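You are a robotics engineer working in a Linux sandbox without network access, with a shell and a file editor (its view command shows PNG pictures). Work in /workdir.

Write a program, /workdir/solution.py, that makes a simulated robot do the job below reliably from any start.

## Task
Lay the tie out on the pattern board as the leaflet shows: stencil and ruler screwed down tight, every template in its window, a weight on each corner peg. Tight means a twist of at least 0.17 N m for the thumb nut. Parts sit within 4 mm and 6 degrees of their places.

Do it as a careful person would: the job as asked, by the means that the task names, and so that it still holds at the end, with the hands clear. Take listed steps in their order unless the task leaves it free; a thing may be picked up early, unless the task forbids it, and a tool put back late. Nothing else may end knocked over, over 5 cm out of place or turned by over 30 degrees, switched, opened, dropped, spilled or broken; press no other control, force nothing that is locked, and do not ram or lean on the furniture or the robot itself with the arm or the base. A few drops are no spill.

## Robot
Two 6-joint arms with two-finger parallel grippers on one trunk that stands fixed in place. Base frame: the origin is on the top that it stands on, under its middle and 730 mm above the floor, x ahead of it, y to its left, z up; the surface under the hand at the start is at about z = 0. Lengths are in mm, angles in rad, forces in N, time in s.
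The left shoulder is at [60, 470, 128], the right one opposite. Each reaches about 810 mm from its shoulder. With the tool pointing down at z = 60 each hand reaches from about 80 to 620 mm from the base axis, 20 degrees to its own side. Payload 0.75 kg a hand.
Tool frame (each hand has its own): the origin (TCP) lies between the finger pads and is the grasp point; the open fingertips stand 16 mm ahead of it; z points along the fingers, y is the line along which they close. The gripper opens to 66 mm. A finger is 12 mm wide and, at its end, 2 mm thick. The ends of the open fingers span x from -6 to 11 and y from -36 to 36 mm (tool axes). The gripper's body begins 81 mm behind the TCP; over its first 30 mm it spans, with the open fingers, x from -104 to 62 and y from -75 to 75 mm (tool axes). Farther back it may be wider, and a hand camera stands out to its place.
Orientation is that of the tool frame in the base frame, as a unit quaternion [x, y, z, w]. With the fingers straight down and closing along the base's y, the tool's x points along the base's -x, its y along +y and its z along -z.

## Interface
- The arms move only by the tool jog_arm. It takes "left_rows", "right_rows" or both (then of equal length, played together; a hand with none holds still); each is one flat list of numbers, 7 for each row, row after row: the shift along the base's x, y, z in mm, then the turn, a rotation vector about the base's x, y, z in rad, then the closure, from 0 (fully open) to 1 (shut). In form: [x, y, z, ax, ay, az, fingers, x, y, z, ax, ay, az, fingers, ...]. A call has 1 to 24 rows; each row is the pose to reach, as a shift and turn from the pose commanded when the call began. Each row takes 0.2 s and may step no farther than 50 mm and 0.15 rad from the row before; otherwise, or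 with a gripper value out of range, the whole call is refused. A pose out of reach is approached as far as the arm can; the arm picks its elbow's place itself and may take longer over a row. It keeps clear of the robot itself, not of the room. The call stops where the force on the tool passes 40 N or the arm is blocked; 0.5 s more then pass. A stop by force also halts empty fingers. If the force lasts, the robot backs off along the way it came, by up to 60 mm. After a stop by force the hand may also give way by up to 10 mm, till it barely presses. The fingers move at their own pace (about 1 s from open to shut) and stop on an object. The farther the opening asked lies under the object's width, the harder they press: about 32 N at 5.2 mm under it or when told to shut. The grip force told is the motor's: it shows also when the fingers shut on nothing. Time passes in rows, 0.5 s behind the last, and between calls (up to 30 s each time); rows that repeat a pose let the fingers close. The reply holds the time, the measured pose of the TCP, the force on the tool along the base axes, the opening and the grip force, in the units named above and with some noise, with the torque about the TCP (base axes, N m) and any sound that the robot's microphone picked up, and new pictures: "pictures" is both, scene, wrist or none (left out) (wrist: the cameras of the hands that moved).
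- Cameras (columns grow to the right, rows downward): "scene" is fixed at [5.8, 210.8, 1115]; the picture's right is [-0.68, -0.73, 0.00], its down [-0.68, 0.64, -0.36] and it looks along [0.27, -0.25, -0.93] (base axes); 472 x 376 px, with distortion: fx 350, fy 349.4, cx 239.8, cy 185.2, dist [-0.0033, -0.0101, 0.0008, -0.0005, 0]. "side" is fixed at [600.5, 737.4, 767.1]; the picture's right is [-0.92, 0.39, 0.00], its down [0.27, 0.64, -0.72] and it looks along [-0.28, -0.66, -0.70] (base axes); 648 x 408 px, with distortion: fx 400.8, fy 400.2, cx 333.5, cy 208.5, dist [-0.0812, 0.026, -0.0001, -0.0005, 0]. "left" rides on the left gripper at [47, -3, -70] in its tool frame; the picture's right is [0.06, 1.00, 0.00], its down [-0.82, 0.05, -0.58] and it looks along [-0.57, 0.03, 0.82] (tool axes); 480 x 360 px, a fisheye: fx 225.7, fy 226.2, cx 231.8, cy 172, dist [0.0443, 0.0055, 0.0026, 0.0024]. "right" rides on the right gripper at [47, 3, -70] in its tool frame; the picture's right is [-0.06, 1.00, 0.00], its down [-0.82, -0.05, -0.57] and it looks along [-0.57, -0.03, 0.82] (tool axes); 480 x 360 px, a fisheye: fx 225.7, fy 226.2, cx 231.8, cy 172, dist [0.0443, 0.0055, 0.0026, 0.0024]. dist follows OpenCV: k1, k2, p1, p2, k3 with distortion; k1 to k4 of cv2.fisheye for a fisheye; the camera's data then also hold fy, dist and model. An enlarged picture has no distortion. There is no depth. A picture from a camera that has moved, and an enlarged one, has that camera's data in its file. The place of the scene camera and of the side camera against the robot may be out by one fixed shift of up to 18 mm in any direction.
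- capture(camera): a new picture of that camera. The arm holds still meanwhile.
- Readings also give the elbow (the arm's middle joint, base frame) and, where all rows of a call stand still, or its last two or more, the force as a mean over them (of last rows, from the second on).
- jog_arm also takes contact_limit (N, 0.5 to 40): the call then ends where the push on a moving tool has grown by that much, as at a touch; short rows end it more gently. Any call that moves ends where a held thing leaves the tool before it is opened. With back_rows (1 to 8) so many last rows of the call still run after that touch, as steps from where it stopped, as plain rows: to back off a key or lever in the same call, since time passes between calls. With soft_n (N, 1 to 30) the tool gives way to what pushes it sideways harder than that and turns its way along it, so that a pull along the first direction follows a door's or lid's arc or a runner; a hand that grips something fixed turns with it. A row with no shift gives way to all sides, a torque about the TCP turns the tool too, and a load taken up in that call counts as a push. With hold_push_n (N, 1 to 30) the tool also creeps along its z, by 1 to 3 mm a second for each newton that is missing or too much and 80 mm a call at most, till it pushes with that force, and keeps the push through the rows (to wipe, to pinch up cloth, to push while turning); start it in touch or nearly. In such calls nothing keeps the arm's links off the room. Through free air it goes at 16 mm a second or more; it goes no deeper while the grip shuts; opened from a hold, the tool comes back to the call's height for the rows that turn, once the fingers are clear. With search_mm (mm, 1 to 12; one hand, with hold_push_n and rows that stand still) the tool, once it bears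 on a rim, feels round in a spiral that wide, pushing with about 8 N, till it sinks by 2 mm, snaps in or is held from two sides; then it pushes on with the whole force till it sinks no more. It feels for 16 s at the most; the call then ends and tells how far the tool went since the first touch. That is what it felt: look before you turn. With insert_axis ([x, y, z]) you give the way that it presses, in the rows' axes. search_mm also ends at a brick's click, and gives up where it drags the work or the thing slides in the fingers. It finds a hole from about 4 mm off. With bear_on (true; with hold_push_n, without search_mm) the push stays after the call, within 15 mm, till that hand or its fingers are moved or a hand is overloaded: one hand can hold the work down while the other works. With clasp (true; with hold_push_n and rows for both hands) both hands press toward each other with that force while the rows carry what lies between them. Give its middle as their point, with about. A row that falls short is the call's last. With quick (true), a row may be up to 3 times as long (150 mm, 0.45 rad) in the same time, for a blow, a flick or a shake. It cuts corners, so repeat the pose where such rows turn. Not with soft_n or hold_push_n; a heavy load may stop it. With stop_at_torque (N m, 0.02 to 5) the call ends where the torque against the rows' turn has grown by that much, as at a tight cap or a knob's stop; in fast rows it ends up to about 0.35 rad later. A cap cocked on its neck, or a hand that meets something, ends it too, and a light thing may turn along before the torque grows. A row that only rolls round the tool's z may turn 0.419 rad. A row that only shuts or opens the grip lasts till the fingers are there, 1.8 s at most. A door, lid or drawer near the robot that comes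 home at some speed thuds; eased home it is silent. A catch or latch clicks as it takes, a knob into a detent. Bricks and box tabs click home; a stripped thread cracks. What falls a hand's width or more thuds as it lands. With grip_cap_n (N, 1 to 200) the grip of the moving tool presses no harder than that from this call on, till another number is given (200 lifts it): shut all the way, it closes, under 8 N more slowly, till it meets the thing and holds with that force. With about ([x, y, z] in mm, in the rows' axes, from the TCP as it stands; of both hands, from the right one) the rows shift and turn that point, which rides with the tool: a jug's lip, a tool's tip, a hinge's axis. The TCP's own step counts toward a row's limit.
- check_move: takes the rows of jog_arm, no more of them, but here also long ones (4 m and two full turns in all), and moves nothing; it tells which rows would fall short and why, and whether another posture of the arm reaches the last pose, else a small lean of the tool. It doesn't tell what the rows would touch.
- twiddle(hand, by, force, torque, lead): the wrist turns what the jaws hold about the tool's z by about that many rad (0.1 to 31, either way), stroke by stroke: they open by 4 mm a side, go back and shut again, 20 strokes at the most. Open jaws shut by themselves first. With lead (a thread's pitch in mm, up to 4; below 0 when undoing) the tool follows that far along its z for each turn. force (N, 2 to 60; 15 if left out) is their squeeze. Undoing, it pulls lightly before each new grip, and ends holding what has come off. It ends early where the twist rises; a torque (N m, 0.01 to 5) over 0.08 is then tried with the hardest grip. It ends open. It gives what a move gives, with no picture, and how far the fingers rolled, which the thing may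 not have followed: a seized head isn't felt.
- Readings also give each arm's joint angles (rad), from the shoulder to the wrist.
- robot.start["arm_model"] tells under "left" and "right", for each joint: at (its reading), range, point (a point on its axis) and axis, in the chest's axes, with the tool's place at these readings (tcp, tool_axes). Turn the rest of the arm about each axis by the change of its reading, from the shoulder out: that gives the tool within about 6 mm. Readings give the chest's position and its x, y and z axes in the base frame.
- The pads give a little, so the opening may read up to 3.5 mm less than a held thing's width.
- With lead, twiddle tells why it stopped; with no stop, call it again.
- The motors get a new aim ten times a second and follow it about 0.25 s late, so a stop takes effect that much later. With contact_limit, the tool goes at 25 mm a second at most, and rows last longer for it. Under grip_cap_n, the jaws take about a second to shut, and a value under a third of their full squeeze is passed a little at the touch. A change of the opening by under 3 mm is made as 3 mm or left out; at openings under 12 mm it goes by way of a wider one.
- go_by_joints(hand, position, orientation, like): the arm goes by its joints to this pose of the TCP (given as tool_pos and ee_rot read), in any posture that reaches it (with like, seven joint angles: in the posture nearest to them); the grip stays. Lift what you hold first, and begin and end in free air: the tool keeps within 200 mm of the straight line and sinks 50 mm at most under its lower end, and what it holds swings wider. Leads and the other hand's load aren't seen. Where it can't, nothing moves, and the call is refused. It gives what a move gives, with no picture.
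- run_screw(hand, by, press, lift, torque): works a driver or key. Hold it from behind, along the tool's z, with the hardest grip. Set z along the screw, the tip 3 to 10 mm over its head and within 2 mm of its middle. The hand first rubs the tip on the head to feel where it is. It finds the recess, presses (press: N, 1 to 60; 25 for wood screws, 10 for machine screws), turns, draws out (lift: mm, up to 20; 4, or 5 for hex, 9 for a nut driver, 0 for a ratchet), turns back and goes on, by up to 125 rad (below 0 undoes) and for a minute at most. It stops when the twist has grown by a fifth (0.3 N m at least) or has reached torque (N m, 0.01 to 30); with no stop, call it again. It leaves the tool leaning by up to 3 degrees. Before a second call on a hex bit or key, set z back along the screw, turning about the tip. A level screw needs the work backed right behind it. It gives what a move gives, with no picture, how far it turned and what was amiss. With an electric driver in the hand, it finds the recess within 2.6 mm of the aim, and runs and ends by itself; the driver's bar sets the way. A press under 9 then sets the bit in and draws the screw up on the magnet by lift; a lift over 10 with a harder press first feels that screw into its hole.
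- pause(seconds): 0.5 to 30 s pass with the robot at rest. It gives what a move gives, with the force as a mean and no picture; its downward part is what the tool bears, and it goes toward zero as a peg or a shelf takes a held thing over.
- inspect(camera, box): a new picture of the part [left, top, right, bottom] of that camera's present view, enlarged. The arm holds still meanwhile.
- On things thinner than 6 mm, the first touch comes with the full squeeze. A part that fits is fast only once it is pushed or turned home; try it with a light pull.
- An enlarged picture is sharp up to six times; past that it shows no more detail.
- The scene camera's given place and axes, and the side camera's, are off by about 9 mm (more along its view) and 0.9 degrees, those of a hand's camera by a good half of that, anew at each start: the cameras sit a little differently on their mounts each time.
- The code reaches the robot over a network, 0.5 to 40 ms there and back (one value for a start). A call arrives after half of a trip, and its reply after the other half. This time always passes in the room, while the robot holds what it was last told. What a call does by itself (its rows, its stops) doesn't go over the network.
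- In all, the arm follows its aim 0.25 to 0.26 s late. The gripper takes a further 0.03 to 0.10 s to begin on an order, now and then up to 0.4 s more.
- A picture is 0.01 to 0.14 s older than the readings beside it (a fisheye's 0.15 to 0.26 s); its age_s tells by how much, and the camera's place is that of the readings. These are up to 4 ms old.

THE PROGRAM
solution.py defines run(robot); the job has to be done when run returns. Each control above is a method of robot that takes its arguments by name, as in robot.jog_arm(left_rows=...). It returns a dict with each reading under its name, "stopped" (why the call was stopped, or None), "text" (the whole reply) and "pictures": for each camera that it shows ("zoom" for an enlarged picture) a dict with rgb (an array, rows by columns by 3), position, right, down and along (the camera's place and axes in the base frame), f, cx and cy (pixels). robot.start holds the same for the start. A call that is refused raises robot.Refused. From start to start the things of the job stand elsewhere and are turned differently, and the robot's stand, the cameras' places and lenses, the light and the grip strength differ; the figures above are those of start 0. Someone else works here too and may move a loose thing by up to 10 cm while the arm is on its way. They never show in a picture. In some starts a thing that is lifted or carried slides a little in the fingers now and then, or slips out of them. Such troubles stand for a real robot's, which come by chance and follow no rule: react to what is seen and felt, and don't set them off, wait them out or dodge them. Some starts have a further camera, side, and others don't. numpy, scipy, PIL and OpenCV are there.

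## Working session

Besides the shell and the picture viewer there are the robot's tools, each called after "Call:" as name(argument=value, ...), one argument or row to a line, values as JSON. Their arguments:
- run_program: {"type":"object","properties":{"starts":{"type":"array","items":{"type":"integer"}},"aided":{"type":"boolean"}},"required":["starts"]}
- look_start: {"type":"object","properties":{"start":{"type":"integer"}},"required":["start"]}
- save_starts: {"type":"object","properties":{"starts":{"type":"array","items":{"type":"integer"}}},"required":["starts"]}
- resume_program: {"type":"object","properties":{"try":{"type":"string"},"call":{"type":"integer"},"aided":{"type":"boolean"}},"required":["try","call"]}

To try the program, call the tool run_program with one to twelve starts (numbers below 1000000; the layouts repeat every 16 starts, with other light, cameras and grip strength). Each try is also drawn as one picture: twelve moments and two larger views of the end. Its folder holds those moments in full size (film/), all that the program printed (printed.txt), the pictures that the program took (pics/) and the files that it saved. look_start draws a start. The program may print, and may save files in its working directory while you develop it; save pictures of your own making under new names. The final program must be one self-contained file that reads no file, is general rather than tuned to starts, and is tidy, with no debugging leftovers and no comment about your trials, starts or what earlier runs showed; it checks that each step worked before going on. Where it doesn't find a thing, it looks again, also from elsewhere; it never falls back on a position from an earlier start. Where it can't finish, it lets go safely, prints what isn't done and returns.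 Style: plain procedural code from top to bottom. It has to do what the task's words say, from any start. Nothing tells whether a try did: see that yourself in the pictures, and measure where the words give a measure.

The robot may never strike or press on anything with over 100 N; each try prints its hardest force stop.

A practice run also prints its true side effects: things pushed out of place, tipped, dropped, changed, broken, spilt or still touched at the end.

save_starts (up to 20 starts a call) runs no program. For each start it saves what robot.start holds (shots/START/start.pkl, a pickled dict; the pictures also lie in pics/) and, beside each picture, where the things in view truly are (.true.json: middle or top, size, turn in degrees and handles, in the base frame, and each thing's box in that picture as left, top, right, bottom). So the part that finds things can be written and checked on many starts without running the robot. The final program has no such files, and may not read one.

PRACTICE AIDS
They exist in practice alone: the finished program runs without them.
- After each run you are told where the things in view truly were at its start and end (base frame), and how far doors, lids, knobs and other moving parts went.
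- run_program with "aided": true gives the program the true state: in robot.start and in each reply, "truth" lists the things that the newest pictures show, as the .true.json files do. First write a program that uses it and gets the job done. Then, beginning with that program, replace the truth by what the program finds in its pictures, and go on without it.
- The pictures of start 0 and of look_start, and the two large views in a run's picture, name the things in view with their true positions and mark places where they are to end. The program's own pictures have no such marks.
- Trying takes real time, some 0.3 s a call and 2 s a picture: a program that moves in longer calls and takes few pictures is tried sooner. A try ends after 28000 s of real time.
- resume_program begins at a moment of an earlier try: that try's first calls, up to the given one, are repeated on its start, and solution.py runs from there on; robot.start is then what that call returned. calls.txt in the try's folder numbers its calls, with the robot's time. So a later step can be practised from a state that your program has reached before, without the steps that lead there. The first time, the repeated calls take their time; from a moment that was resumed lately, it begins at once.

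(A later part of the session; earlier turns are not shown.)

```bash
cd /workdir; mkdir -p v; python3 -c "
import pickle,json,cv2,numpy as np
for i in range(16):
    s=pickle.load(open(f'shots/{i}/start.pkl','rb'))
    print('----',i, list(s['pictures']), s['left_tool_pos'], s['right_tool_pos'], s['chest position'], s['pictures']['scene']['position'], s['arm_model']['left']['point'][0], s['arm_model']['right']['point'][0])
    th={}
    for c in s['pictures']:
        for t in json.load(open(f'shots/{i}/pics/000_{c}.true.json'))['things']:
            th[(t['name'],tuple(t['centre']))]=t
    for k,t in sorted(th.items()): print('  ',t['name'],t['centre'],t['size'],t['yaw'],t['tilt'],t['foot_top_z'], {a:b for a,b in t.items() if a not in ('name','centre','size','yaw','tilt','foot_top_z','box')} or '')
"
```

```text
---- 0 ['scene', 'right', 'left', 'side'] [287.4, 8.0, 220.3] [367.1, -281.5, 252.1] [0.0, -0.1, 128.0] [   5.8  210.8 1115. ] [60.0, 470.0, -48.0] [60.0, -470.0, -48.0]
   collar template [391.0, -265.0, 21.0] [44.0, 33.0, 24.0] -75.0 0 [9.0, 33.0] 
   collar template [474.0, -335.0, 21.0] [44.0, 33.0, 24.0] -110.0 0 [9.0, 33.0] 
   guide ruler [230.0, -10.0, 20.0] [240.0, 45.0, 5.0] -90.0 0 [17.0, 22.0] 
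   knot template [510.0, -437.0, 21.0] [35.0, 41.0, 24.0] -137.0 0 [9.0, 33.0] 
   lower blade template [310.0, -260.0, 21.0] [61.0, 58.0, 24.0] -100.0 0 [9.0, 33.0] 
   middle blade template [303.0, -459.0, 19.0] [57.0, 46.0, 24.0] 18.0 17 [-2.0, 40.0] 
   pattern board [395.0, -10.0, 28.0] [380.0, 220.0, 37.0] -90.0 0 [9.0, 46.0] 
   pattern weight [228.0, -375.0, 20.0] [50.0, 50.0, 5.0] -90.0 0 [17.0, 22.0] 
   pattern weight [228.0, -285.0, 20.0] [50.0, 50.0, 5.0] -90.0 0 [17.0, 22.0] 
   pattern weight [228.0, -195.0, 20.0] [50.0, 50.0, 5.0] -90.0 0 [17.0, 22.0] 
   pattern weight [228.0, 175.0, 20.0] [50.0, 50.0, 5.0] -90.0 0 [17.0, 22.0] 
   thumb nut [106.0, 351.0, 8.0] [25.0, 25.0, 15.0] -86.0 0 [0.0, 15.0] 
   thumb nut [212.0, 418.0, 17.0] [25.0, 25.0, 15.0] -103.0 0 [9.0, 24.0] 
   tie stencil [427.0, 365.0, 21.0] [240.0, 176.0, 24.0] -124.0 0 [9.0, 33.0] 
   tip template [408.0, -424.0, 21.0] [60.0, 60.0, 24.0] -114.0 0 [9.0, 33.0] 
   upper blade template [452.0, -275.0, 21.0] [48.0, 35.0, 24.0] -176.0 0 [9.0, 33.0] 
---- 1 ['scene', 'right', 'left', 'side'] [287.3, -4.6, 219.8] [280.2, -311.4, 312.7] [-0.1, 0.2, 128.0] [  23.9  167.4 1115.1] [60.0, 470.0, -48.0] [60.0, -470.0, -48.0]
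   collar template [394.0, -300.0, 21.0] [44.0, 33.0, 24.0] -126.0 0 [9.0, 33.0] 
   collar template [501.0, -349.0, 21.0] [44.0, 33.0, 24.0] 5.0 0 [9.0, 33.0] 
   guide ruler [230.0, -10.0, 20.0] [240.0, 45.0, 5.0] -90.0 0 [17.0, 22.0] 
   knot template [396.0, -434.0, 21.0] [35.0, 41.0, 24.0] -3.0 0 [9.0, 33.0] 
   lower blade template [310.0, -260.0, 21.0] [61.0, 58.0, 24.0] -100.0 0 [9.0, 33.0] 
   middle blade template [314.0, -434.0, 21.0] [57.0, 46.0, 24.0] 2.0 0 [9.0, 33.0] 
   pattern board [395.0, -10.0, 28.0] [380.0, 220.0, 37.0] -90.0 0 [9.0, 46.0] 
   pattern weight [228.0, -375.0, 20.0] [50.0, 50.0, 5.0] -90.0 0 [17.0, 22.0] 
   pattern weight [228.0, -285.0, 20.0] [50.0, 50.0, 5.0] -90.0 0 [17.0, 22.0] 
   pattern weight [228.0, -195.0, 20.0] [50.0, 50.0, 5.0] -90.0 0 [17.0, 22.0] 
   pattern weight [228.0, 175.0, 20.0] [50.0, 50.0, 5.0] -90.0 0 [17.0, 22.0] 
   thumb nut [103.0, 110.0, 8.0] [25.0, 25.0, 15.0] 139.0 0 [0.0, 15.0] 
   thumb nut [237.0, 376.0, 17.0] [25.0, 25.0, 15.0] -104.0 0 [9.0, 24.0] 
   tie stencil [409.0, 354.0, 21.0] [240.0, 176.0, 24.0] -15.0 0 [9.0, 33.0] 
   tip template [470.0, -434.0, 21.0] [60.0, 60.0, 24.0] 161.0 0 [9.0, 33.0] 
   upper blade template [520.0, -265.0, 20.0] [48.0, 35.0, 24.0] 155.0 20 [-1.0, 41.0] 
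---- 2 ['scene', 'right', 'left', 'side'] [395.6, 469.5, 245.0] [406.7, -414.6, 252.2] [-0.1, 0.1, 128.0] [  80.3  248.8 1116.4] [60.0, 470.0, -48.0] [60.0, -470.0, -48.0]
   collar template [474.0, -335.0, 21.0] [44.0, 33.0, 24.0] -110.0 0 [9.0, 33.0] 
   collar template [498.0, -424.0, 21.0] [44.0, 33.0, 24.0] -149.0 0 [9.0, 33.0] 
   guide ruler [230.0, -10.0, 20.0] [240.0, 45.0, 5.0] -90.0 0 [17.0, 22.0] 
   knot template [391.0, -337.0, 21.0] [35.0, 41.0, 24.0] -70.0 0 [9.0, 33.0] 
   lower blade template [310.0, -260.0, 21.0] [61.0, 58.0, 24.0] -100.0 0 [9.0, 33.0] 
   middle blade template [306.0, -381.0, 21.0] [57.0, 46.0, 24.0] 81.0 0 [9.0, 33.0] 
   pattern board [395.0, -10.0, 28.0] [380.0, 220.0, 37.0] -90.0 0 [9.0, 46.0] 
   pattern weight [228.0, -375.0, 20.0] [50.0, 50.0, 5.0] -90.0 0 [17.0, 22.0] 
   pattern weight [228.0, -285.0, 20.0] [50.0, 50.0, 5.0] -90.0 0 [17.0, 22.0] 
   pattern weight [228.0, -195.0, 20.0] [50.0, 50.0, 5.0] -90.0 0 [17.0, 22.0] 
   pattern weight [228.0, 175.0, 20.0] [50.0, 50.0, 5.0] -90.0 0 [17.0, 22.0] 
   thumb nut [133.0, 351.0, 8.0] [25.0, 25.0, 15.0] -48.0 0 [0.0, 15.0] 
   thumb nut [177.0, 364.0, 11.0] [25.0, 25.0, 15.0] -17.0 54 [-5.0, 28.0] 
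   tie stencil [334.0, 358.0, 21.0] [240.0, 176.0, 24.0] -82.0 0 [9.0, 33.0] 
   tip template [402.0, -426.0, 21.0] [60.0, 60.0, 24.0] 146.0 0 [9.0, 33.0] 
   upper blade template [483.0, -268.0, 21.0] [48.0, 35.0, 24.0] -110.0 0 [9.0, 33.0] 
---- 3 ['scene', 'right', 'left', 'side'] [393.7, 468.8, 201.7] [305.3, -425.0, 311.1] [0.1, -0.1, 128.1] [-126.6   -4.7 1083.1] [60.0, 470.0, -48.0] [60.0, -470.0, -48.0]
   collar template [387.0, -353.0, 21.0] [44.0, 33.0, 24.0] -28.0 0 [9.0, 33.0] 
   collar template [387.0, -281.0, 21.0] [44.0, 33.0, 24.0] -75.0 0 [9.0, 33.0] 
   guide ruler [229.0, -25.0, 20.0] [240.0, 45.0, 5.0] -90.0 0 [17.0, 22.0] 
   knot template [307.0, -359.0, 21.0] [35.0, 41.0, 24.0] 2.0 0 [9.0, 33.0] 
   lower blade template [307.0, -275.0, 21.0] [61.0, 58.0, 24.0] -100.0 0 [9.0, 33.0] 
   middle blade template [369.0, -450.0, 21.0] [57.0, 46.0, 24.0] 17.0 0 [9.0, 33.0] 
   pattern board [394.0, -26.0, 28.0] [380.0, 220.0, 37.0] -90.0 0 [9.0, 46.0] 
   pattern weight [224.0, -390.0, 20.0] [50.0, 50.0, 5.0] -90.0 0 [17.0, 22.0] 
   pattern weight [225.0, -300.0, 20.0] [50.0, 50.0, 5.0] -90.0 0 [17.0, 22.0] 
   pattern weight [225.0, -210.0, 20.0] [50.0, 50.0, 5.0] -90.0 0 [17.0, 22.0] 
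   pattern weight [228.0, 160.0, 20.0] [50.0, 50.0, 5.0] -90.0 0 [17.0, 22.0] 
   thumb nut [80.0, 249.0, 8.0] [25.0, 25.0, 15.0] 140.0 0 [0.0, 15.0] 
   thumb nut [125.0, 155.0, 8.0] [25.0, 25.0, 15.0] -111.0 0 [0.0, 15.0] 
   tie stencil [330.0, 355.0, 21.0] [240.0, 176.0, 24.0] -19.0 0 [9.0, 33.0] 
   tip template [487.0, -428.0, 21.0] [60.0, 60.0, 24.0] 170.0 0 [9.0, 33.0] 
   upper blade template [469.0, -330.0, 21.0] [48.0, 35.0, 24.0] -165.0 0 [9.0, 33.0] 
---- 4 ['scene', 'right', 'left', 'side'] [287.9, -4.3, 219.6] [334.2, -251.0, 253.6] [0.0, 0.1, 128.2] [  72.6  274.1 1091.6] [60.0, 470.0, -48.0] [60.0, -470.0, -48.0]
   collar template [391.0, -265.0, 21.0] [44.0, 33.0, 24.0] -75.0 0 [9.0, 33.0] 
   collar template [524.0, -335.0, 19.0] [44.0, 33.0, 24.0] 21.0 18 [-1.0, 38.0] 
   guide ruler [230.0, -10.0, 20.0] [240.0, 45.0, 5.0] -90.0 0 [17.0, 22.0] 
   knot template [405.0, -357.0, 21.0] [35.0, 41.0, 24.0] 32.0 0 [9.0, 33.0] 
   lower blade template [310.0, -260.0, 21.0] [61.0, 58.0, 24.0] -100.0 0 [9.0, 33.0] 
   middle blade template [310.0, -408.0, 21.0] [57.0, 46.0, 24.0] -80.0 0 [9.0, 33.0] 
   pattern board [395.0, -10.0, 28.0] [380.0, 220.0, 37.0] -90.0 0 [9.0, 46.0] 
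   pattern weight [228.0, -375.0, 20.0] [50.0, 50.0, 5.0] -90.0 0 [17.0, 22.0] 
   pattern weight [228.0, -285.0, 20.0] [50.0, 50.0, 5.0] -90.0 0 [17.0, 22.0] 
   pattern weight [228.0, -195.0, 20.0] [50.0, 50.0, 5.0] -90.0 0 [17.0, 22.0] 
   pattern weight [228.0, 175.0, 20.0] [50.0, 50.0, 5.0] -90.0 0 [17.0, 22.0] 
   thumb nut [81.0, 293.0, 8.0] [25.0, 25.0, 15.0] 171.0 0 [0.0, 15.0] 
   thumb nut [261.0, 390.0, 17.0] [25.0, 25.0, 15.0] 60.0 0 [9.0, 24.0] 
   tie stencil [385.0, 374.0, 21.0] [240.0, 176.0, 24.0] 90.0 0 [9.0, 33.0] 
   tip template [407.0, -444.0, 21.0] [60.0, 60.0, 24.0] -105.0 0 [9.0, 33.0] 
   upper blade template [504.0, -268.0, 21.0] [48.0, 35.0, 24.0] -78.0 0 [9.0, 33.0] 
---- 5 ['scene', 'right', 'left', 'side'] [287.3, 11.8, 219.6] [362.1, -345.8, 270.7] [0.0, -0.1, 128.0] [  82.3   28.7 1143.7] [60.0, 470.0, -48.0] [60.0, -470.0, -48.0]
   collar template [398.0, -264.0, 21.0] [44.0, 33.0, 24.0] 163.0 0 [9.0, 33.0] 
   collar template [473.0, -326.0, 21.0] [44.0, 33.0, 24.0] -110.0 0 [9.0, 33.0] 
   guide ruler [225.0, -3.0, 20.0] [240.0, 45.0, 5.0] -90.0 0 [17.0, 22.0] 
   knot template [389.0, -328.0, 21.0] [35.0, 41.0, 24.0] -70.0 0 [9.0, 33.0] 
   lower blade template [308.0, -252.0, 21.0] [61.0, 58.0, 24.0] -100.0 0 [9.0, 33.0] 
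   middle blade template [340.0, -441.0, 21.0] [57.0, 46.0, 24.0] -171.0 0 [9.0, 33.0] 
   pattern board [390.0, -1.0, 28.0] [380.0, 220.0, 37.0] -90.0 0 [9.0, 46.0] 
   pattern weight [222.0, 182.0, 20.0] [50.0, 50.0, 5.0] -90.0 0 [17.0, 22.0] 
   pattern weight [225.0, -188.0, 20.0] [50.0, 50.0, 5.0] -90.0 0 [17.0, 22.0] 
   pattern weight [226.0, -278.0, 20.0] [50.0, 50.0, 5.0] -90.0 0 [17.0, 22.0] 
   pattern weight [227.0, -368.0, 20.0] [50.0, 50.0, 5.0] -90.0 0 [17.0, 22.0] 
   thumb nut [76.0, 256.0, 8.0] [25.0, 25.0, 15.0] -12.0 0 [0.0, 15.0] 
   thumb nut [209.0, 401.0, 17.0] [25.0, 25.0, 15.0] -91.0 0 [9.0, 24.0] 
   tie stencil [407.0, 400.0, 21.0] [240.0, 176.0, 24.0] 19.0 0 [9.0, 33.0] 
   tip template [450.0, -411.0, 21.0] [60.0, 60.0, 24.0] -148.0 0 [9.0, 33.0] 
   upper blade template [303.0, -352.0, 21.0] [48.0, 35.0, 24.0] -70.0 0 [9.0, 33.0] 
---- 6 ['scene', 'right', 'left', 'side'] [394.5, 468.6, 201.9] [275.6, -315.5, 342.2] [0.1, 0.0, 128.0] [ 310.    80.8 1136.2] [60.0, 470.0, -48.0] [60.0, -470.0, -48.0]
   collar template [391.0, -265.0, 21.0] [44.0, 33.0, 24.0] -75.0 0 [9.0, 33.0] 
   collar template [474.0, -335.0, 21.0] [44.0, 33.0, 24.0] -110.0 0 [9.0, 33.0] 
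   guide ruler [230.0, -10.0, 20.0] [240.0, 45.0, 5.0] -90.0 0 [17.0, 22.0] 
   knot template [328.0, -376.0, 21.0] [35.0, 41.0, 24.0] -136.0 0 [9.0, 33.0] 
   lower blade template [310.0, -260.0, 21.0] [61.0, 58.0, 24.0] -100.0 0 [9.0, 33.0] 
   middle blade template [328.0, -462.0, 17.0] [57.0, 46.0, 24.0] -69.0 20 [-6.0, 41.0] 
   pattern board [395.0, -10.0, 28.0] [380.0, 220.0, 37.0] -90.0 0 [9.0, 46.0] 
   pattern weight [228.0, -375.0, 20.0] [50.0, 50.0, 5.0] -90.0 0 [17.0, 22.0] 
   pattern weight [228.0, -285.0, 20.0] [50.0, 50.0, 5.0] -90.0 0 [17.0, 22.0] 
   pattern weight [228.0, -195.0, 20.0] [50.0, 50.0, 5.0] -90.0 0 [17.0, 22.0] 
   pattern weight [228.0, 175.0, 20.0] [50.0, 50.0, 5.0] -90.0 0 [17.0, 22.0] 
   thumb nut [58.0, 298.0, 8.0] [25.0, 25.0, 15.0] 59.0 0 [0.0, 15.0] 
   thumb nut [83.0, 167.0, 8.0] [25.0, 25.0, 15.0] 137.0 0 [0.0, 15.0] 
   tie stencil [343.0, 310.0, 21.0] [240.0, 176.0, 24.0] -177.0 0 [9.0, 33.0] 
   tip template [462.0, -420.0, 21.0] [60.0, 60.0, 24.0] -43.0 0 [9.0, 33.0] 
   upper blade template [466.0, -243.0, 21.0] [48.0, 35.0, 24.0] 68.0 0 [9.0, 33.0] 
---- 7 ['scene', 'right', 'left', 'side'] [344.8, 72.7, 220.3] [377.2, -304.2, 222.2] [0.0, -0.0, 128.1] [ -95.6  -40.2 1053.2] [60.0, 470.0, -48.0] [60.0, -470.0, -48.0]
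   collar template [391.0, -215.0, 21.0] [44.0, 33.0, 24.0] -75.0 0 [9.0, 33.0] 
   collar template [488.0, -277.0, 21.0] [44.0, 33.0, 24.0] 95.0 0 [9.0, 33.0] 
   guide ruler [230.0, 40.0, 20.0] [240.0, 45.0, 5.0] -90.0 0 [17.0, 22.0] 
   knot template [391.0, -287.0, 21.0] [35.0, 41.0, 24.0] -70.0 0 [9.0, 33.0] 
   lower blade template [311.0, -233.0, 21.0] [61.0, 58.0, 24.0] -153.0 0 [9.0, 33.0] 
   middle blade template [327.0, -411.0, 18.0] [57.0, 46.0, 24.0] 121.0 20 [-6.0, 41.0] 
   pattern board [395.0, 40.0, 28.0] [380.0, 220.0, 37.0] -90.0 0 [9.0, 46.0] 
   pattern weight [228.0, -325.0, 20.0] [50.0, 50.0, 5.0] -90.0 0 [17.0, 22.0] 
   pattern weight [228.0, -235.0, 20.0] [50.0, 50.0, 5.0] -90.0 0 [17.0, 22.0] 
   pattern weight [228.0, -145.0, 20.0] [50.0, 50.0, 5.0] -90.0 0 [17.0, 22.0] 
   pattern weight [228.0, 225.0, 20.0] [50.0, 50.0, 5.0] -90.0 0 [17.0, 22.0] 
   thumb nut [120.0, 219.0, 8.0] [25.0, 25.0, 15.0] 52.0 0 [0.0, 15.0] 
   thumb nut [170.0, 353.0, 12.0] [25.0, 25.0, 15.0] 85.0 90 [-5.0, 30.0] 
   tie stencil [385.0, 412.0, 21.0] [240.0, 176.0, 24.0] 14.0 0 [9.0, 33.0] 
   tip template [441.0, -369.0, 21.0] [60.0, 60.0, 24.0] -85.0 0 [9.0, 33.0] 
   upper blade template [469.0, -212.0, 21.0] [48.0, 35.0, 24.0] -105.0 0 [9.0, 33.0] 
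---- 8 ['scene', 'right', 'left', 'side'] [394.8, 472.1, 241.2] [425.3, -378.7, 247.7] [-0.1, 0.2, 128.1] [ 185.1   -8.5 1179.8] [60.0, 470.0, -48.0] [60.0, -470.0, -48.0]
   collar template [398.0, -250.0, 21.0] [44.0, 33.0, 24.0] -52.0 0 [9.0, 33.0] 
   collar template [482.0, -336.0, 21.0] [44.0, 33.0, 24.0] -110.0 0 [9.0, 33.0] 
   guide ruler [238.0, -11.0, 20.0] [240.0, 45.0, 5.0] -90.0 0 [17.0, 22.0] 
   knot template [398.0, -338.0, 21.0] [35.0, 41.0, 24.0] -70.0 0 [9.0, 33.0] 
   lower blade template [317.0, -261.0, 21.0] [61.0, 58.0, 24.0] -100.0 0 [9.0, 33.0] 
   middle blade template [343.0, -418.0, 21.0] [57.0, 46.0, 24.0] 110.0 0 [9.0, 33.0] 
   pattern board [403.0, -11.0, 28.0] [380.0, 220.0, 37.0] -90.0 0 [9.0, 46.0] 
   pattern weight [235.0, -376.0, 20.0] [50.0, 50.0, 5.0] -90.0 0 [17.0, 22.0] 
   pattern weight [235.0, -286.0, 20.0] [50.0, 50.0, 5.0] -90.0 0 [17.0, 22.0] 
   pattern weight [235.0, -196.0, 20.0] [50.0, 50.0, 5.0] -90.0 0 [17.0, 22.0] 
   pattern weight [236.0, 174.0, 20.0] [50.0, 50.0, 5.0] -90.0 0 [17.0, 22.0] 
   thumb nut [140.0, 124.0, 8.0] [25.0, 25.0, 15.0] 47.0 0 [0.0, 15.0] 
   thumb nut [228.0, 419.0, 17.0] [25.0, 25.0, 15.0] -22.0 0 [9.0, 24.0] 
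   tie stencil [455.0, 364.0, 21.0] [240.0, 176.0, 24.0] -27.0 0 [9.0, 33.0] 
   tip template [503.0, -464.0, 18.0] [60.0, 60.0, 24.0] -113.0 14 [-3.0, 39.0] 
   upper blade template [476.0, -263.0, 21.0] [48.0, 35.0, 24.0] -105.0 0 [9.0, 33.0] 
---- 9 ['scene', 'right', 'left', 'side'] [286.3, 24.7, 219.7] [337.2, -247.0, 265.0] [0.1, 0.1, 128.2] [ 485.3  186.6 1165.1] [60.0, 470.0, -48.0] [60.0, -470.0, -48.0]
   collar template [407.0, -231.0, 21.0] [44.0, 33.0, 24.0] -25.0 0 [9.0, 33.0] 
   collar template [480.0, -313.0, 21.0] [44.0, 33.0, 24.0] -110.0 0 [9.0, 33.0] 
   guide ruler [233.0, 11.0, 20.0] [240.0, 45.0, 5.0] -90.0 0 [17.0, 22.0] 
   knot template [372.0, -317.0, 21.0] [35.0, 41.0, 24.0] 5.0 0 [9.0, 33.0] 
   lower blade template [315.0, -239.0, 21.0] [61.0, 58.0, 24.0] -100.0 0 [9.0, 33.0] 
   middle blade template [371.0, -416.0, 21.0] [57.0, 46.0, 24.0] 144.0 0 [9.0, 33.0] 
   pattern board [398.0, 12.0, 28.0] [380.0, 220.0, 37.0] -90.0 0 [9.0, 46.0] 
   pattern weight [230.0, 196.0, 20.0] [50.0, 50.0, 5.0] -90.0 0 [17.0, 22.0] 
   pattern weight [233.0, -264.0, 20.0] [50.0, 50.0, 5.0] -90.0 0 [17.0, 22.0] 
   pattern weight [233.0, -174.0, 20.0] [50.0, 50.0, 5.0] -90.0 0 [17.0, 22.0] 
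   pattern weight [234.0, -354.0, 20.0] [50.0, 50.0, 5.0] -90.0 0 [17.0, 22.0] 
   thumb nut [147.0, 328.0, 8.0] [25.0, 25.0, 15.0] 40.0 0 [0.0, 15.0] 
   thumb nut [187.0, 413.0, 17.0] [25.0, 25.0, 15.0] -58.0 0 [9.0, 24.0] 
   tie stencil [382.0, 405.0, 21.0] [240.0, 176.0, 24.0] 54.0 0 [9.0, 33.0] 
   tip template [504.0, -406.0, 21.0] [60.0, 60.0, 24.0] 27.0 0 [9.0, 33.0] 
   upper blade template [474.0, -240.0, 21.0] [48.0, 35.0, 24.0] -105.0 0 [9.0, 33.0] 
---- 10 ['scene', 'right', 'left', 'side'] [287.9, 2.8, 219.6] [287.6, -304.2, 313.2] [-0.0, -0.0, 127.9] [-166.2  214.4 1461.8] [60.0, 470.0, -48.0] [60.0, -470.0, -48.0]
   collar template [401.0, -278.0, 21.0] [44.0, 33.0, 24.0] 74.0 0 [9.0, 33.0] 
   collar template [470.0, -340.0, 21.0] [44.0, 33.0, 24.0] -111.0 0 [9.0, 33.0] 
   guide ruler [230.0, -11.0, 20.0] [240.0, 45.0, 5.0] -91.0 0 [17.0, 22.0] 
   knot template [490.0, -450.0, 21.0] [35.0, 41.0, 24.0] 152.0 0 [9.0, 33.0] 
   lower blade template [306.0, -263.0, 21.0] [61.0, 58.0, 24.0] -101.0 0 [9.0, 33.0] 
   middle blade template [319.0, -392.0, 21.0] [57.0, 46.0, 24.0] -28.0 0 [9.0, 33.0] 
   pattern board [394.0, -14.0, 28.0] [380.0, 220.0, 37.0] -91.0 0 [9.0, 46.0] 
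   pattern weight [223.0, -376.0, 20.0] [50.0, 50.0, 5.0] -91.0 0 [17.0, 22.0] 
   pattern weight [224.0, -286.0, 20.0] [50.0, 50.0, 5.0] -91.0 0 [17.0, 22.0] 
   pattern weight [225.0, -196.0, 20.0] [50.0, 50.0, 5.0] -91.0 0 [17.0, 22.0] 
   pattern weight [230.0, 174.0, 20.0] [50.0, 50.0, 5.0] -91.0 0 [17.0, 22.0] 
   thumb nut [122.0, 196.0, 8.0] [25.0, 25.0, 15.0] -87.0 0 [0.0, 15.0] 
   thumb nut [190.0, 240.0, 17.0] [25.0, 25.0, 15.0] -63.0 0 [9.0, 24.0] 
   tie stencil [397.0, 383.0, 21.0] [240.0, 176.0, 24.0] -61.0 0 [9.0, 33.0] 
   tip template [412.0, -436.0, 21.0] [60.0, 60.0, 24.0] 150.0 0 [9.0, 33.0] 
   upper blade template [465.0, -267.0, 21.0] [48.0, 35.0, 24.0] -106.0 0 [9.0, 33.0] 
---- 11 ['scene', 'right', 'left', 'side'] [288.2, -4.2, 219.5] [411.2, -377.1, 222.4] [-0.0, -0.0, 127.8] [ 207.9 -121.3 1479.4] [60.0, 470.0, -48.0] [60.0, -470.0, -48.0]
   collar template [305.0, -334.0, 21.0] [44.0, 33.0, 24.0] -116.0 0 [9.0, 33.0] 
   collar template [418.0, -237.0, 21.0] [44.0, 33.0, 24.0] -14.0 0 [9.0, 33.0] 
   guide ruler [233.0, -8.0, 20.0] [240.0, 45.0, 5.0] -90.0 0 [17.0, 22.0] 
   knot template [394.0, -335.0, 21.0] [35.0, 41.0, 24.0] -70.0 0 [9.0, 33.0] 
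   lower blade template [314.0, -258.0, 21.0] [61.0, 58.0, 24.0] -100.0 0 [9.0, 33.0] 
   middle blade template [358.0, -433.0, 21.0] [57.0, 46.0, 24.0] 69.0 0 [9.0, 33.0] 
   pattern board [398.0, -8.0, 28.0] [380.0, 220.0, 37.0] -90.0 0 [9.0, 46.0] 
   pattern weight [231.0, 177.0, 20.0] [50.0, 50.0, 5.0] -90.0 0 [17.0, 22.0] 
   pattern weight [232.0, -373.0, 20.0] [50.0, 50.0, 5.0] -90.0 0 [17.0, 22.0] 
   pattern weight [232.0, -283.0, 20.0] [50.0, 50.0, 5.0] -90.0 0 [17.0, 22.0] 
   pattern weight [232.0, -193.0, 20.0] [50.0, 50.0, 5.0] -90.0 0 [17.0, 22.0] 
   thumb nut [85.0, 151.0, 8.0] [25.0, 25.0, 15.0] 125.0 0 [0.0, 15.0] 
   thumb nut [136.0, 263.0, 8.0] [25.0, 25.0, 15.0] -135.0 0 [0.0, 15.0] 
   tie stencil [374.0, 386.0, 21.0] [240.0, 176.0, 24.0] 96.0 0 [9.0, 33.0] 
   tip template [505.0, -323.0, 21.0] [60.0, 60.0, 24.0] -170.0 0 [9.0, 33.0] 
   upper blade template [474.0, -235.0, 21.0] [48.0, 35.0, 24.0] -91.0 0 [9.0, 33.0] 
---- 12 ['scene', 'right', 'left', 'side'] [287.2, 3.9, 219.9] [324.4, -343.9, 332.2] [-0.0, -0.1, 127.9] [-84.8  -4.6 619.3] [60.0, 470.0, -48.0] [60.0, -470.0, -48.0]
   collar template [408.0, -320.0, 21.0] [44.0, 33.0, 24.0] -127.0 0 [9.0, 33.0] 
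   collar template [479.0, -327.0, 21.0] [44.0, 33.0, 24.0] -110.0 0 [9.0, 33.0] 
   guide ruler [237.0, 0.0, 20.0] [240.0, 45.0, 5.0] -90.0 0 [17.0, 22.0] 
   knot template [496.0, -453.0, 18.0] [35.0, 41.0, 24.0] 5.0 19 [0.0, 36.0] 
   lower blade template [315.0, -251.0, 21.0] [61.0, 58.0, 24.0] -100.0 0 [9.0, 33.0] 
   middle blade template [314.0, -398.0, 21.0] [57.0, 46.0, 24.0] -80.0 0 [9.0, 33.0] 
   pattern board [402.0, -1.0, 28.0] [380.0, 220.0, 37.0] -90.0 0 [9.0, 46.0] 
   pattern weight [232.0, -365.0, 20.0] [50.0, 50.0, 5.0] -90.0 0 [17.0, 22.0] 
   pattern weight [233.0, -275.0, 20.0] [50.0, 50.0, 5.0] -90.0 0 [17.0, 22.0] 
   pattern weight [233.0, -185.0, 20.0] [50.0, 50.0, 5.0] -90.0 0 [17.0, 22.0] 
   pattern weight [236.0, 185.0, 20.0] [50.0, 50.0, 5.0] -90.0 0 [17.0, 22.0] 
   thumb nut [55.0, 298.0, 8.0] [25.0, 25.0, 15.0] 167.0 0 [0.0, 15.0] 
   thumb nut [162.0, 304.0, 8.0] [25.0, 25.0, 15.0] 138.0 0 [0.0, 15.0] 
   tie stencil [497.0, 316.0, 21.0] [240.0, 176.0, 24.0] -3.0 0 [9.0, 33.0] 
   tip template [409.0, -429.0, 21.0] [60.0, 60.0, 24.0] 46.0 0 [9.0, 33.0] 
   upper blade template [474.0, -254.0, 21.0] [48.0, 35.0, 24.0] -105.0 0 [9.0, 33.0] 
---- 13 ['scene', 'right', 'left', 'side'] [288.3, 0.6, 220.3] [363.5, -436.9, 276.4] [0.1, 0.0, 128.0] [ 203.7 -163.4 1477.7] [60.0, 470.0, -48.0] [60.0, -470.0, -48.0]
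   collar template [385.0, -261.0, 21.0] [44.0, 33.0, 24.0] -76.0 0 [9.0, 33.0] 
   collar template [495.0, -330.0, 21.0] [44.0, 33.0, 24.0] -2.0 0 [9.0, 33.0] 
   guide ruler [229.0, -3.0, 20.0] [240.0, 45.0, 5.0] -91.0 0 [17.0, 22.0] 
   knot template [384.0, -332.0, 21.0] [35.0, 41.0, 24.0] -71.0 0 [9.0, 33.0] 
   lower blade template [305.0, -255.0, 21.0] [61.0, 58.0, 24.0] -101.0 0 [9.0, 33.0] 
   middle blade template [327.0, -451.0, 20.0] [57.0, 46.0, 24.0] -83.0 21 [-3.0, 42.0] 
   pattern board [394.0, -6.0, 28.0] [380.0, 220.0, 37.0] -91.0 0 [9.0, 46.0] 
   pattern weight [221.0, -368.0, 20.0] [50.0, 50.0, 5.0] -91.0 0 [17.0, 22.0] 
   pattern weight [222.0, -278.0, 20.0] [50.0, 50.0, 5.0] -91.0 0 [17.0, 22.0] 
   pattern weight [224.0, -188.0, 20.0] [50.0, 50.0, 5.0] -91.0 0 [17.0, 22.0] 
   pattern weight [230.0, 182.0, 20.0] [50.0, 50.0, 5.0] -91.0 0 [17.0, 22.0] 
   thumb nut [124.0, 126.0, 8.0] [25.0, 25.0, 15.0] -57.0 0 [0.0, 15.0] 
   thumb nut [236.0, 397.0, 17.0] [25.0, 25.0, 15.0] -84.0 0 [9.0, 24.0] 
   tie stencil [419.0, 373.0, 21.0] [240.0, 176.0, 24.0] 85.0 0 [9.0, 33.0] 
   tip template [410.0, -421.0, 21.0] [60.0, 60.0, 24.0] 26.0 0 [9.0, 33.0] 
   upper blade template [456.0, -262.0, 21.0] [48.0, 35.0, 24.0] 4.0 0 [9.0, 33.0] 
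---- 14 ['scene', 'right', 'left', 'side'] [286.9, 22.5, 220.1] [318.7, -318.1, 325.7] [0.1, 0.1, 128.1] [ 219.2  218.8 1517.3] [60.0, 470.0, -48.0] [60.0, -470.0, -48.0]
   collar template [419.0, -310.0, 21.0] [44.0, 33.0, 24.0] 145.0 0 [9.0, 33.0] 
   collar template [530.0, -385.0, 17.0] [44.0, 33.0, 24.0] 23.0 34 [-8.0, 42.0] 
   guide ruler [227.0, 16.0, 20.0] [240.0, 45.0, 5.0] -89.0 0 [17.0, 22.0] 
   knot template [330.0, -309.0, 21.0] [35.0, 41.0, 24.0] -152.0 0 [9.0, 33.0] 
   lower blade template [312.0, -232.0, 21.0] [61.0, 58.0, 24.0] -99.0 0 [9.0, 33.0] 
   middle blade template [315.0, -380.0, 21.0] [57.0, 46.0, 24.0] -79.0 0 [9.0, 33.0] 
   pattern board [392.0, 20.0, 28.0] [380.0, 220.0, 37.0] -89.0 0 [9.0, 46.0] 
   pattern weight [222.0, 201.0, 20.0] [50.0, 50.0, 5.0] -89.0 0 [17.0, 22.0] 
   pattern weight [229.0, -169.0, 20.0] [50.0, 50.0, 5.0] -89.0 0 [17.0, 22.0] 
   pattern weight [231.0, -259.0, 20.0] [50.0, 50.0, 5.0] -89.0 0 [17.0, 22.0] 
   pattern weight [233.0, -349.0, 20.0] [50.0, 50.0, 5.0] -89.0 0 [17.0, 22.0] 
   thumb nut [70.0, 120.0, 8.0] [25.0, 25.0, 15.0] 63.0 0 [0.0, 15.0] 
   thumb nut [183.0, 424.0, 17.0] [25.0, 25.0, 15.0] -43.0 0 [9.0, 24.0] 
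   tie stencil [390.0, 432.0, 21.0] [240.0, 176.0, 24.0] 158.0 0 [9.0, 33.0] 
   tip template [451.0, -419.0, 21.0] [60.0, 60.0, 24.0] -172.0 0 [9.0, 33.0] 
   upper blade template [404.0, -239.0, 21.0] [48.0, 35.0, 24.0] -12.0 0 [9.0, 33.0] 
---- 15 ['scene', 'right', 'left', 'side'] [350.1, 38.3, 219.6] [331.4, -310.7, 295.9] [0.0, 0.1, 128.2] [ 394.4  268.8 1464.1] [60.0, 470.0, -48.0] [60.0, -470.0, -48.0]
   collar template [414.0, -230.0, 21.0] [44.0, 33.0, 24.0] 86.0 0 [9.0, 33.0] 
   collar template [477.0, -310.0, 21.0] [44.0, 33.0, 24.0] -111.0 0 [9.0, 33.0] 
   guide ruler [235.0, 18.0, 20.0] [240.0, 45.0, 5.0] -91.0 0 [17.0, 22.0] 
   knot template [400.0, -371.0, 21.0] [35.0, 41.0, 24.0] -15.0 0 [9.0, 33.0] 
   lower blade template [331.0, -241.0, 21.0] [61.0, 58.0, 24.0] 27.0 0 [9.0, 33.0] 
   middle blade template [311.0, -339.0, 21.0] [57.0, 46.0, 24.0] -114.0 0 [9.0, 33.0] 
   pattern board [400.0, 16.0, 28.0] [380.0, 220.0, 37.0] -91.0 0 [9.0, 46.0] 
   pattern weight [230.0, -347.0, 20.0] [50.0, 50.0, 5.0] -91.0 0 [17.0, 22.0] 
   pattern weight [231.0, -257.0, 20.0] [50.0, 50.0, 5.0] -91.0 0 [17.0, 22.0] 
   pattern weight [232.0, -167.0, 20.0] [50.0, 50.0, 5.0] -91.0 0 [17.0, 22.0] 
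   pattern weight [235.0, 203.0, 20.0] [50.0, 50.0, 5.0] -91.0 0 [17.0, 22.0] 
   thumb nut [154.0, 220.0, 8.0] [25.0, 25.0, 15.0] -74.0 0 [0.0, 15.0] 
   thumb nut [202.0, 355.0, 17.0] [25.0, 25.0, 15.0] 157.0 0 [9.0, 24.0] 
   tie stencil [405.0, 367.0, 21.0] [240.0, 176.0, 24.0] -7.0 0 [9.0, 33.0] 
   tip template [475.0, -383.0, 21.0] [60.0, 60.0, 24.0] -66.0 0 [9.0, 33.0] 
   upper blade template [472.0, -237.0, 21.0] [48.0, 35.0, 24.0] -106.0 0 [9.0, 33.0] 
```

```bash
cd /workdir; python3 -c "
import pickle,json,cv2,numpy as np
s=pickle.load(open('shots/0/start.pkl','rb'))
for c,p in s['pictures'].items():
    im=p['rgb'][:,:,::-1]
    if c in('left','right'): im=im[::-1,::-1]
    cv2.imwrite(f'v/s0_{c}.png',cv2.resize(im,None,fx=2.5,fy=2.5,interpolation=cv2.INTER_CUBIC))
"
```

```text
(no output)
```

View /workdir/v/s0_left.png

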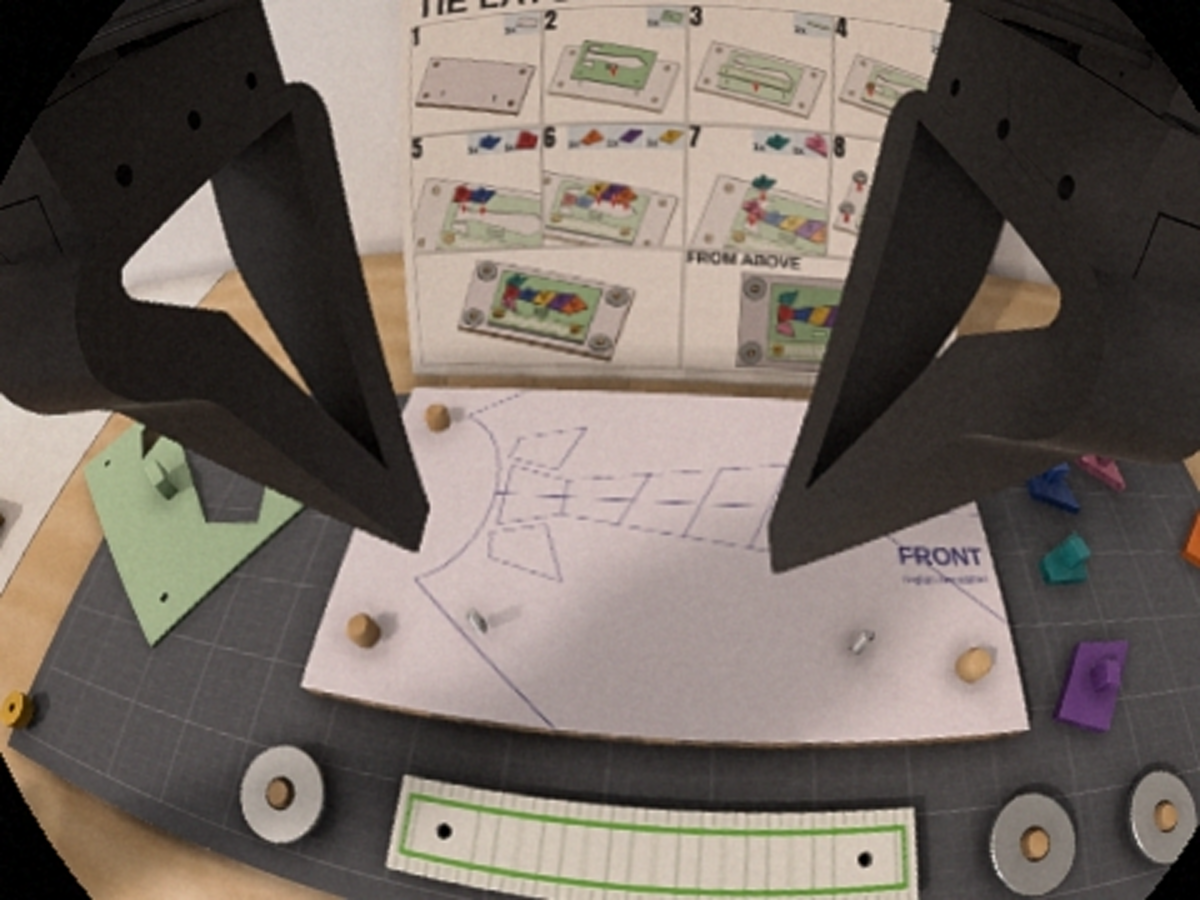

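View /workdir/v/s0_side.png

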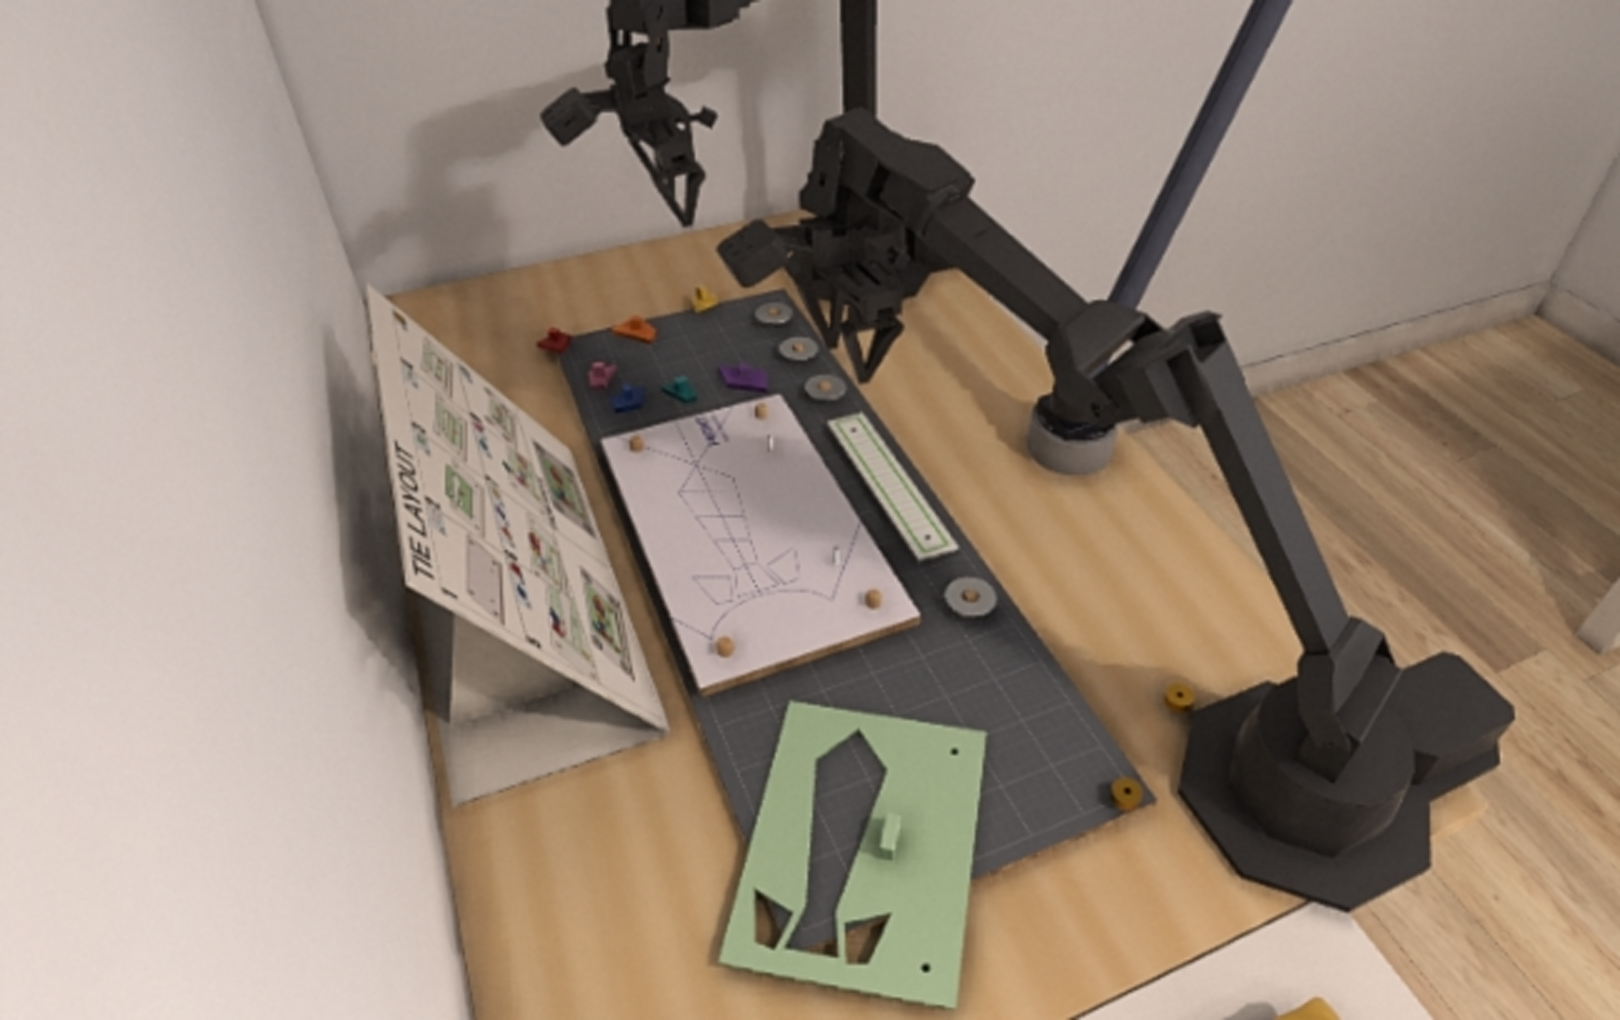

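Call:
look_start(
  start=2,
)

```text
time_s: 0.0
left_tool_pos: [395.6, 469.5, 245.0]
left_ee_rot: [0.001, 1.0, 0.001, -0.01]
left_ft_force: [-0.3, 0.9, -1.2]
left_wrist_torque: [0.0, 0.0, 0.05]
left_gripper_width: 66.1
left_grasp_force: 0.1
left_joint angles: [0.002, -0.065, 0.0, 1.592, -0.002, 1.637, -0.002]
left_elbow: [100.0, 470.0, 431.1]
right_tool_pos: [406.7, -414.6, 252.2]
right_ee_rot: [-0.001, 1.0, -0.003, -0.009]
right_ft_force: [-0.4, -0.5, 0.3]
right_wrist_torque: [0.04, 0.02, -0.01]
right_gripper_width: 66.1
right_grasp_force: 0.1
right_joint angles: [0.159, -0.012, 0.0, 1.506, -0.002, 1.667, 0.157]
right_elbow: [115.1, -461.0, 429.0]
chest position: [-0.1, 0.1, 128.0]
chest axes: [[1.0, 0.0, 0.0], [0.0, 1.0, 0.0], [0.0, 0.0, 1.0]]
pictures: runs/002_start2/pics/000_scene.png, runs/002_start2/pics/000_right.png, runs/002_start2/pics/000_left.png, runs/002_start2/pics/000_side.png
```

```bash
cd /workdir; cat > solution.py <<'EOF'
import numpy as np, pickle
from scipy.spatial.transform import Rotation as R
def run(robot):
    print(robot.start.get('truth'))
    log=[]
    def keep(n,r):
        log.append((n,r)); print(n); print(r['text'])
    r=robot.jog_arm(left_rows=[0,0,0,0,-0.12,0,0, 20,0,0,0,-0.24,0,0, 40,0,0,0,-0.36,0,0, 60,0,0,0,-0.48,0,0,80,0,0,0,-0.48,0,0,80,0,0,0,-0.48,0,0],pictures='wrist')
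    keep('a',r)
    r=robot.inspect(camera='left',box=[120,160,360,340]); keep('z',r)
    r=robot.jog_arm(left_rows=[0,0,0,0,0.12,0,0, 0,0,0,0,0.24,0,0, 0,0,0,0,0.36,0,0, 0,0,0,0,0.48,0,0,20,0,0,0,0.6,0,0,40,0,0,0,0.7,0,0,40,0,0,0,0.7,0,0],pictures='wrist')
    keep('b',r)
    pickle.dump(log,open('log.pkl','wb'))
EOF
```

```text
(no output)
```

Call:
run_program(
  starts=[0],
  aided=true,
)

```text
start 0: the program ran to its end; ended at 3 s after 3 calls; force stops 0; side effects: none; picture: runs/003_start0/film.png
truly, at the start (base frame, mm): pattern board middle [395.0, -10.0, 28.0], turned -90.0 degrees; tie stencil middle [427.0, 365.0, 21.0], turned -124.0 degrees; guide ruler middle [230.0, -10.0, 20.0], turned -90.0 degrees; knot template middle [510.0, -437.0, 21.0], turned -137.0 degrees; upper blade template middle [452.0, -275.0, 21.0], turned -176.0 degrees; middle blade template middle [303.0, -459.0, 19.0], turned 18.0 degrees; lower blade template middle [310.0, -260.0, 21.0], turned -100.0 degrees; tip template middle [408.0, -424.0, 21.0], turned -114.0 degrees; collar template middle [474.0, -335.0, 21.0], turned -110.0 degrees; collar template middle [391.0, -265.0, 21.0], turned -75.0 degrees; pattern weight middle [228.0, 175.0, 20.0], turned -90.0 degrees; pattern weight middle [228.0, -195.0, 20.0], turned -90.0 degrees; pattern weight middle [228.0, -285.0, 20.0], turned -90.0 degrees; pattern weight middle [228.0, -375.0, 20.0], turned -90.0 degrees; thumb nut middle [106.0, 351.0, 8.0], turned -86.0 degrees; thumb nut middle [212.0, 418.0, 17.0], turned -103.0 degrees
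truly, at the end (base frame, mm): pattern board middle [395.0, -10.0, 28.0], turned -90.0 degrees; tie stencil middle [427.0, 365.0, 21.0], turned -124.0 degrees; guide ruler middle [230.0, -10.0, 20.0], turned -90.0 degrees; knot template middle [510.0, -437.0, 21.0], turned -137.0 degrees; upper blade template middle [452.0, -275.0, 21.0], turned -176.0 degrees; middle blade template middle [303.0, -459.0, 19.0], turned 18.0 degrees; lower blade template middle [310.0, -260.0, 21.0], turned -100.0 degrees; tip template middle [408.0, -424.0, 21.0], turned -114.0 degrees; collar template middle [474.0, -335.0, 21.0], turned -110.0 degrees; collar template middle [391.0, -265.0, 21.0], turned -75.0 degrees; pattern weight middle [228.0, 175.0, 20.0], turned -90.0 degrees; pattern weight middle [228.0, -195.0, 20.0], turned -90.0 degrees; pattern weight middle [228.0, -285.0, 20.0], turned -90.0 degrees; pattern weight middle [228.0, -375.0, 20.0], turned -90.0 degrees; thumb nut middle [106.0, 351.0, 8.0], turned -86.0 degrees; thumb nut middle [212.0, 418.0, 17.0], turned -103.0 degrees
50.0, 50.0, 5.0], 'yaw': -90.0, 'tilt': 0, 'foot_top_z': [17.0, 22.0]}, {'name': 'pattern weight', 'centre': [228.0, -195.0, 20.0], 'size': [50.0, 50.0, 5.0], 'yaw': -90.0, 'tilt': 0, 'foot_top_z': [17.0, 22.0]}, {'name': 'pattern weight', 'centre': [228.0, -285.0, 20.0], 'size': [50.0, 50.0, 5.0], 'yaw': -90.0, 'tilt': 0, 'foot_top_z': [17.0, 22.0]}, {'name': 'pattern weight', 'centre': [228.0, -375.0, 20.0], 'size': [50.0, 50.0, 5.0], 'yaw': -90.0, 'tilt': 0, 'foot_top_z': [17.0, 22.0]}, {'name': 'thumb nut', 'centre': [106.0, 351.0, 8.0], 'size': [25.0, 25.0, 15.0], 'yaw': -86.0, 'tilt': 0, 'foot_top_z': [0.0, 15.0]}, {'name': 'thumb nut', 'centre': [212.0, 418.0, 17.0], 'size': [25.0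, 25.0, 15.0], 'yaw': -103.0, 'tilt': 0, 'foot_top_z': [9.0, 24.0]}]
a
time_s: 1.8
left_tool_pos: [364.4, 8.0, 220.6]
left_ee_rot: [0.006, 0.973, 0.007, 0.23]
left_ft_force: [-2.7, 6.5, -2.3]
left_wrist_torque: [-0.05, -0.01, 0.0]
left_gripper_width: 66.0
left_grasp_force: 0.1
left_joint angles: [1.138, 0.592, 0.0, 0.794, -0.424, 1.562, 1.086]
left_elbow: [151.0, 273.1, 344.0]
right_tool_pos: [367.4, -281.9, 252.1]
right_ee_rot: [-0.001, 1.0, -0.006, -0.007]
right_ft_force: [-0.2, 0.2, 0.6]
right_wrist_torque: [0.03, 0.02, 0.0]
right_gripper_width: 66.0
right_grasp_force: 0.0
right_joint angles: [0.55, 0.019, 0.0, 1.47, -0.003, 1.674, 0.548]
right_elbow: [115.0, -435.9, 426.9]
left joints allow a turn about the tool's z of: [4.014, -1.92]
chest position: [0.0, -0.1, 128.0]
chest axes: [[1.0, 0.0, 0.0], [0.0, 1.0, 0.0], [0.0, 0.0, 1.0]]
z
1.51 times; it has an f, cx and cy of its own
b
time_s: 3.0
left_tool_pos: [365.3, 7.8, 220.3]
left_ee_rot: [0.004, 0.994, 0.009, 0.113]
left_ft_force: [-1.8, 1.9, 0.6]
left_wrist_torque: [-0.02, -0.07, 0.05]
left_gripper_width: 66.0
left_grasp_force: 0.1
left_joint angles: [1.061, 0.846, 0.0, 0.265, -0.22, 1.923, 0.965]
left_elbow: [189.1, 239.0, 281.9]
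left hand out of reach, approached as far as the arm can: row 3 (row 3: the arm is stretched; short by 0.0 mm and 0.122 rad)
right_tool_pos: [367.4, -282.0, 252.1]
right_ee_rot: [-0.001, 1.0, -0.006, -0.007]
right_ft_force: [0.2, -0.4, 0.2]
right_wrist_torque: [0.01, -0.01, 0.04]
right_gripper_width: 66.0
right_grasp_force: 0.0
right_joint angles: [0.552, 0.019, 0.0, 1.47, -0.003, 1.674, 0.548]
right_elbow: [115.0, -435.9, 426.9]
left joints allow a turn about the tool's z of: [4.014, -2.094]
chest position: [0.0, -0.1, 128.0]
chest axes: [[1.0, 0.0, 0.0], [0.0, 1.0, 0.0], [0.0, 0.0, 1.0]]
```

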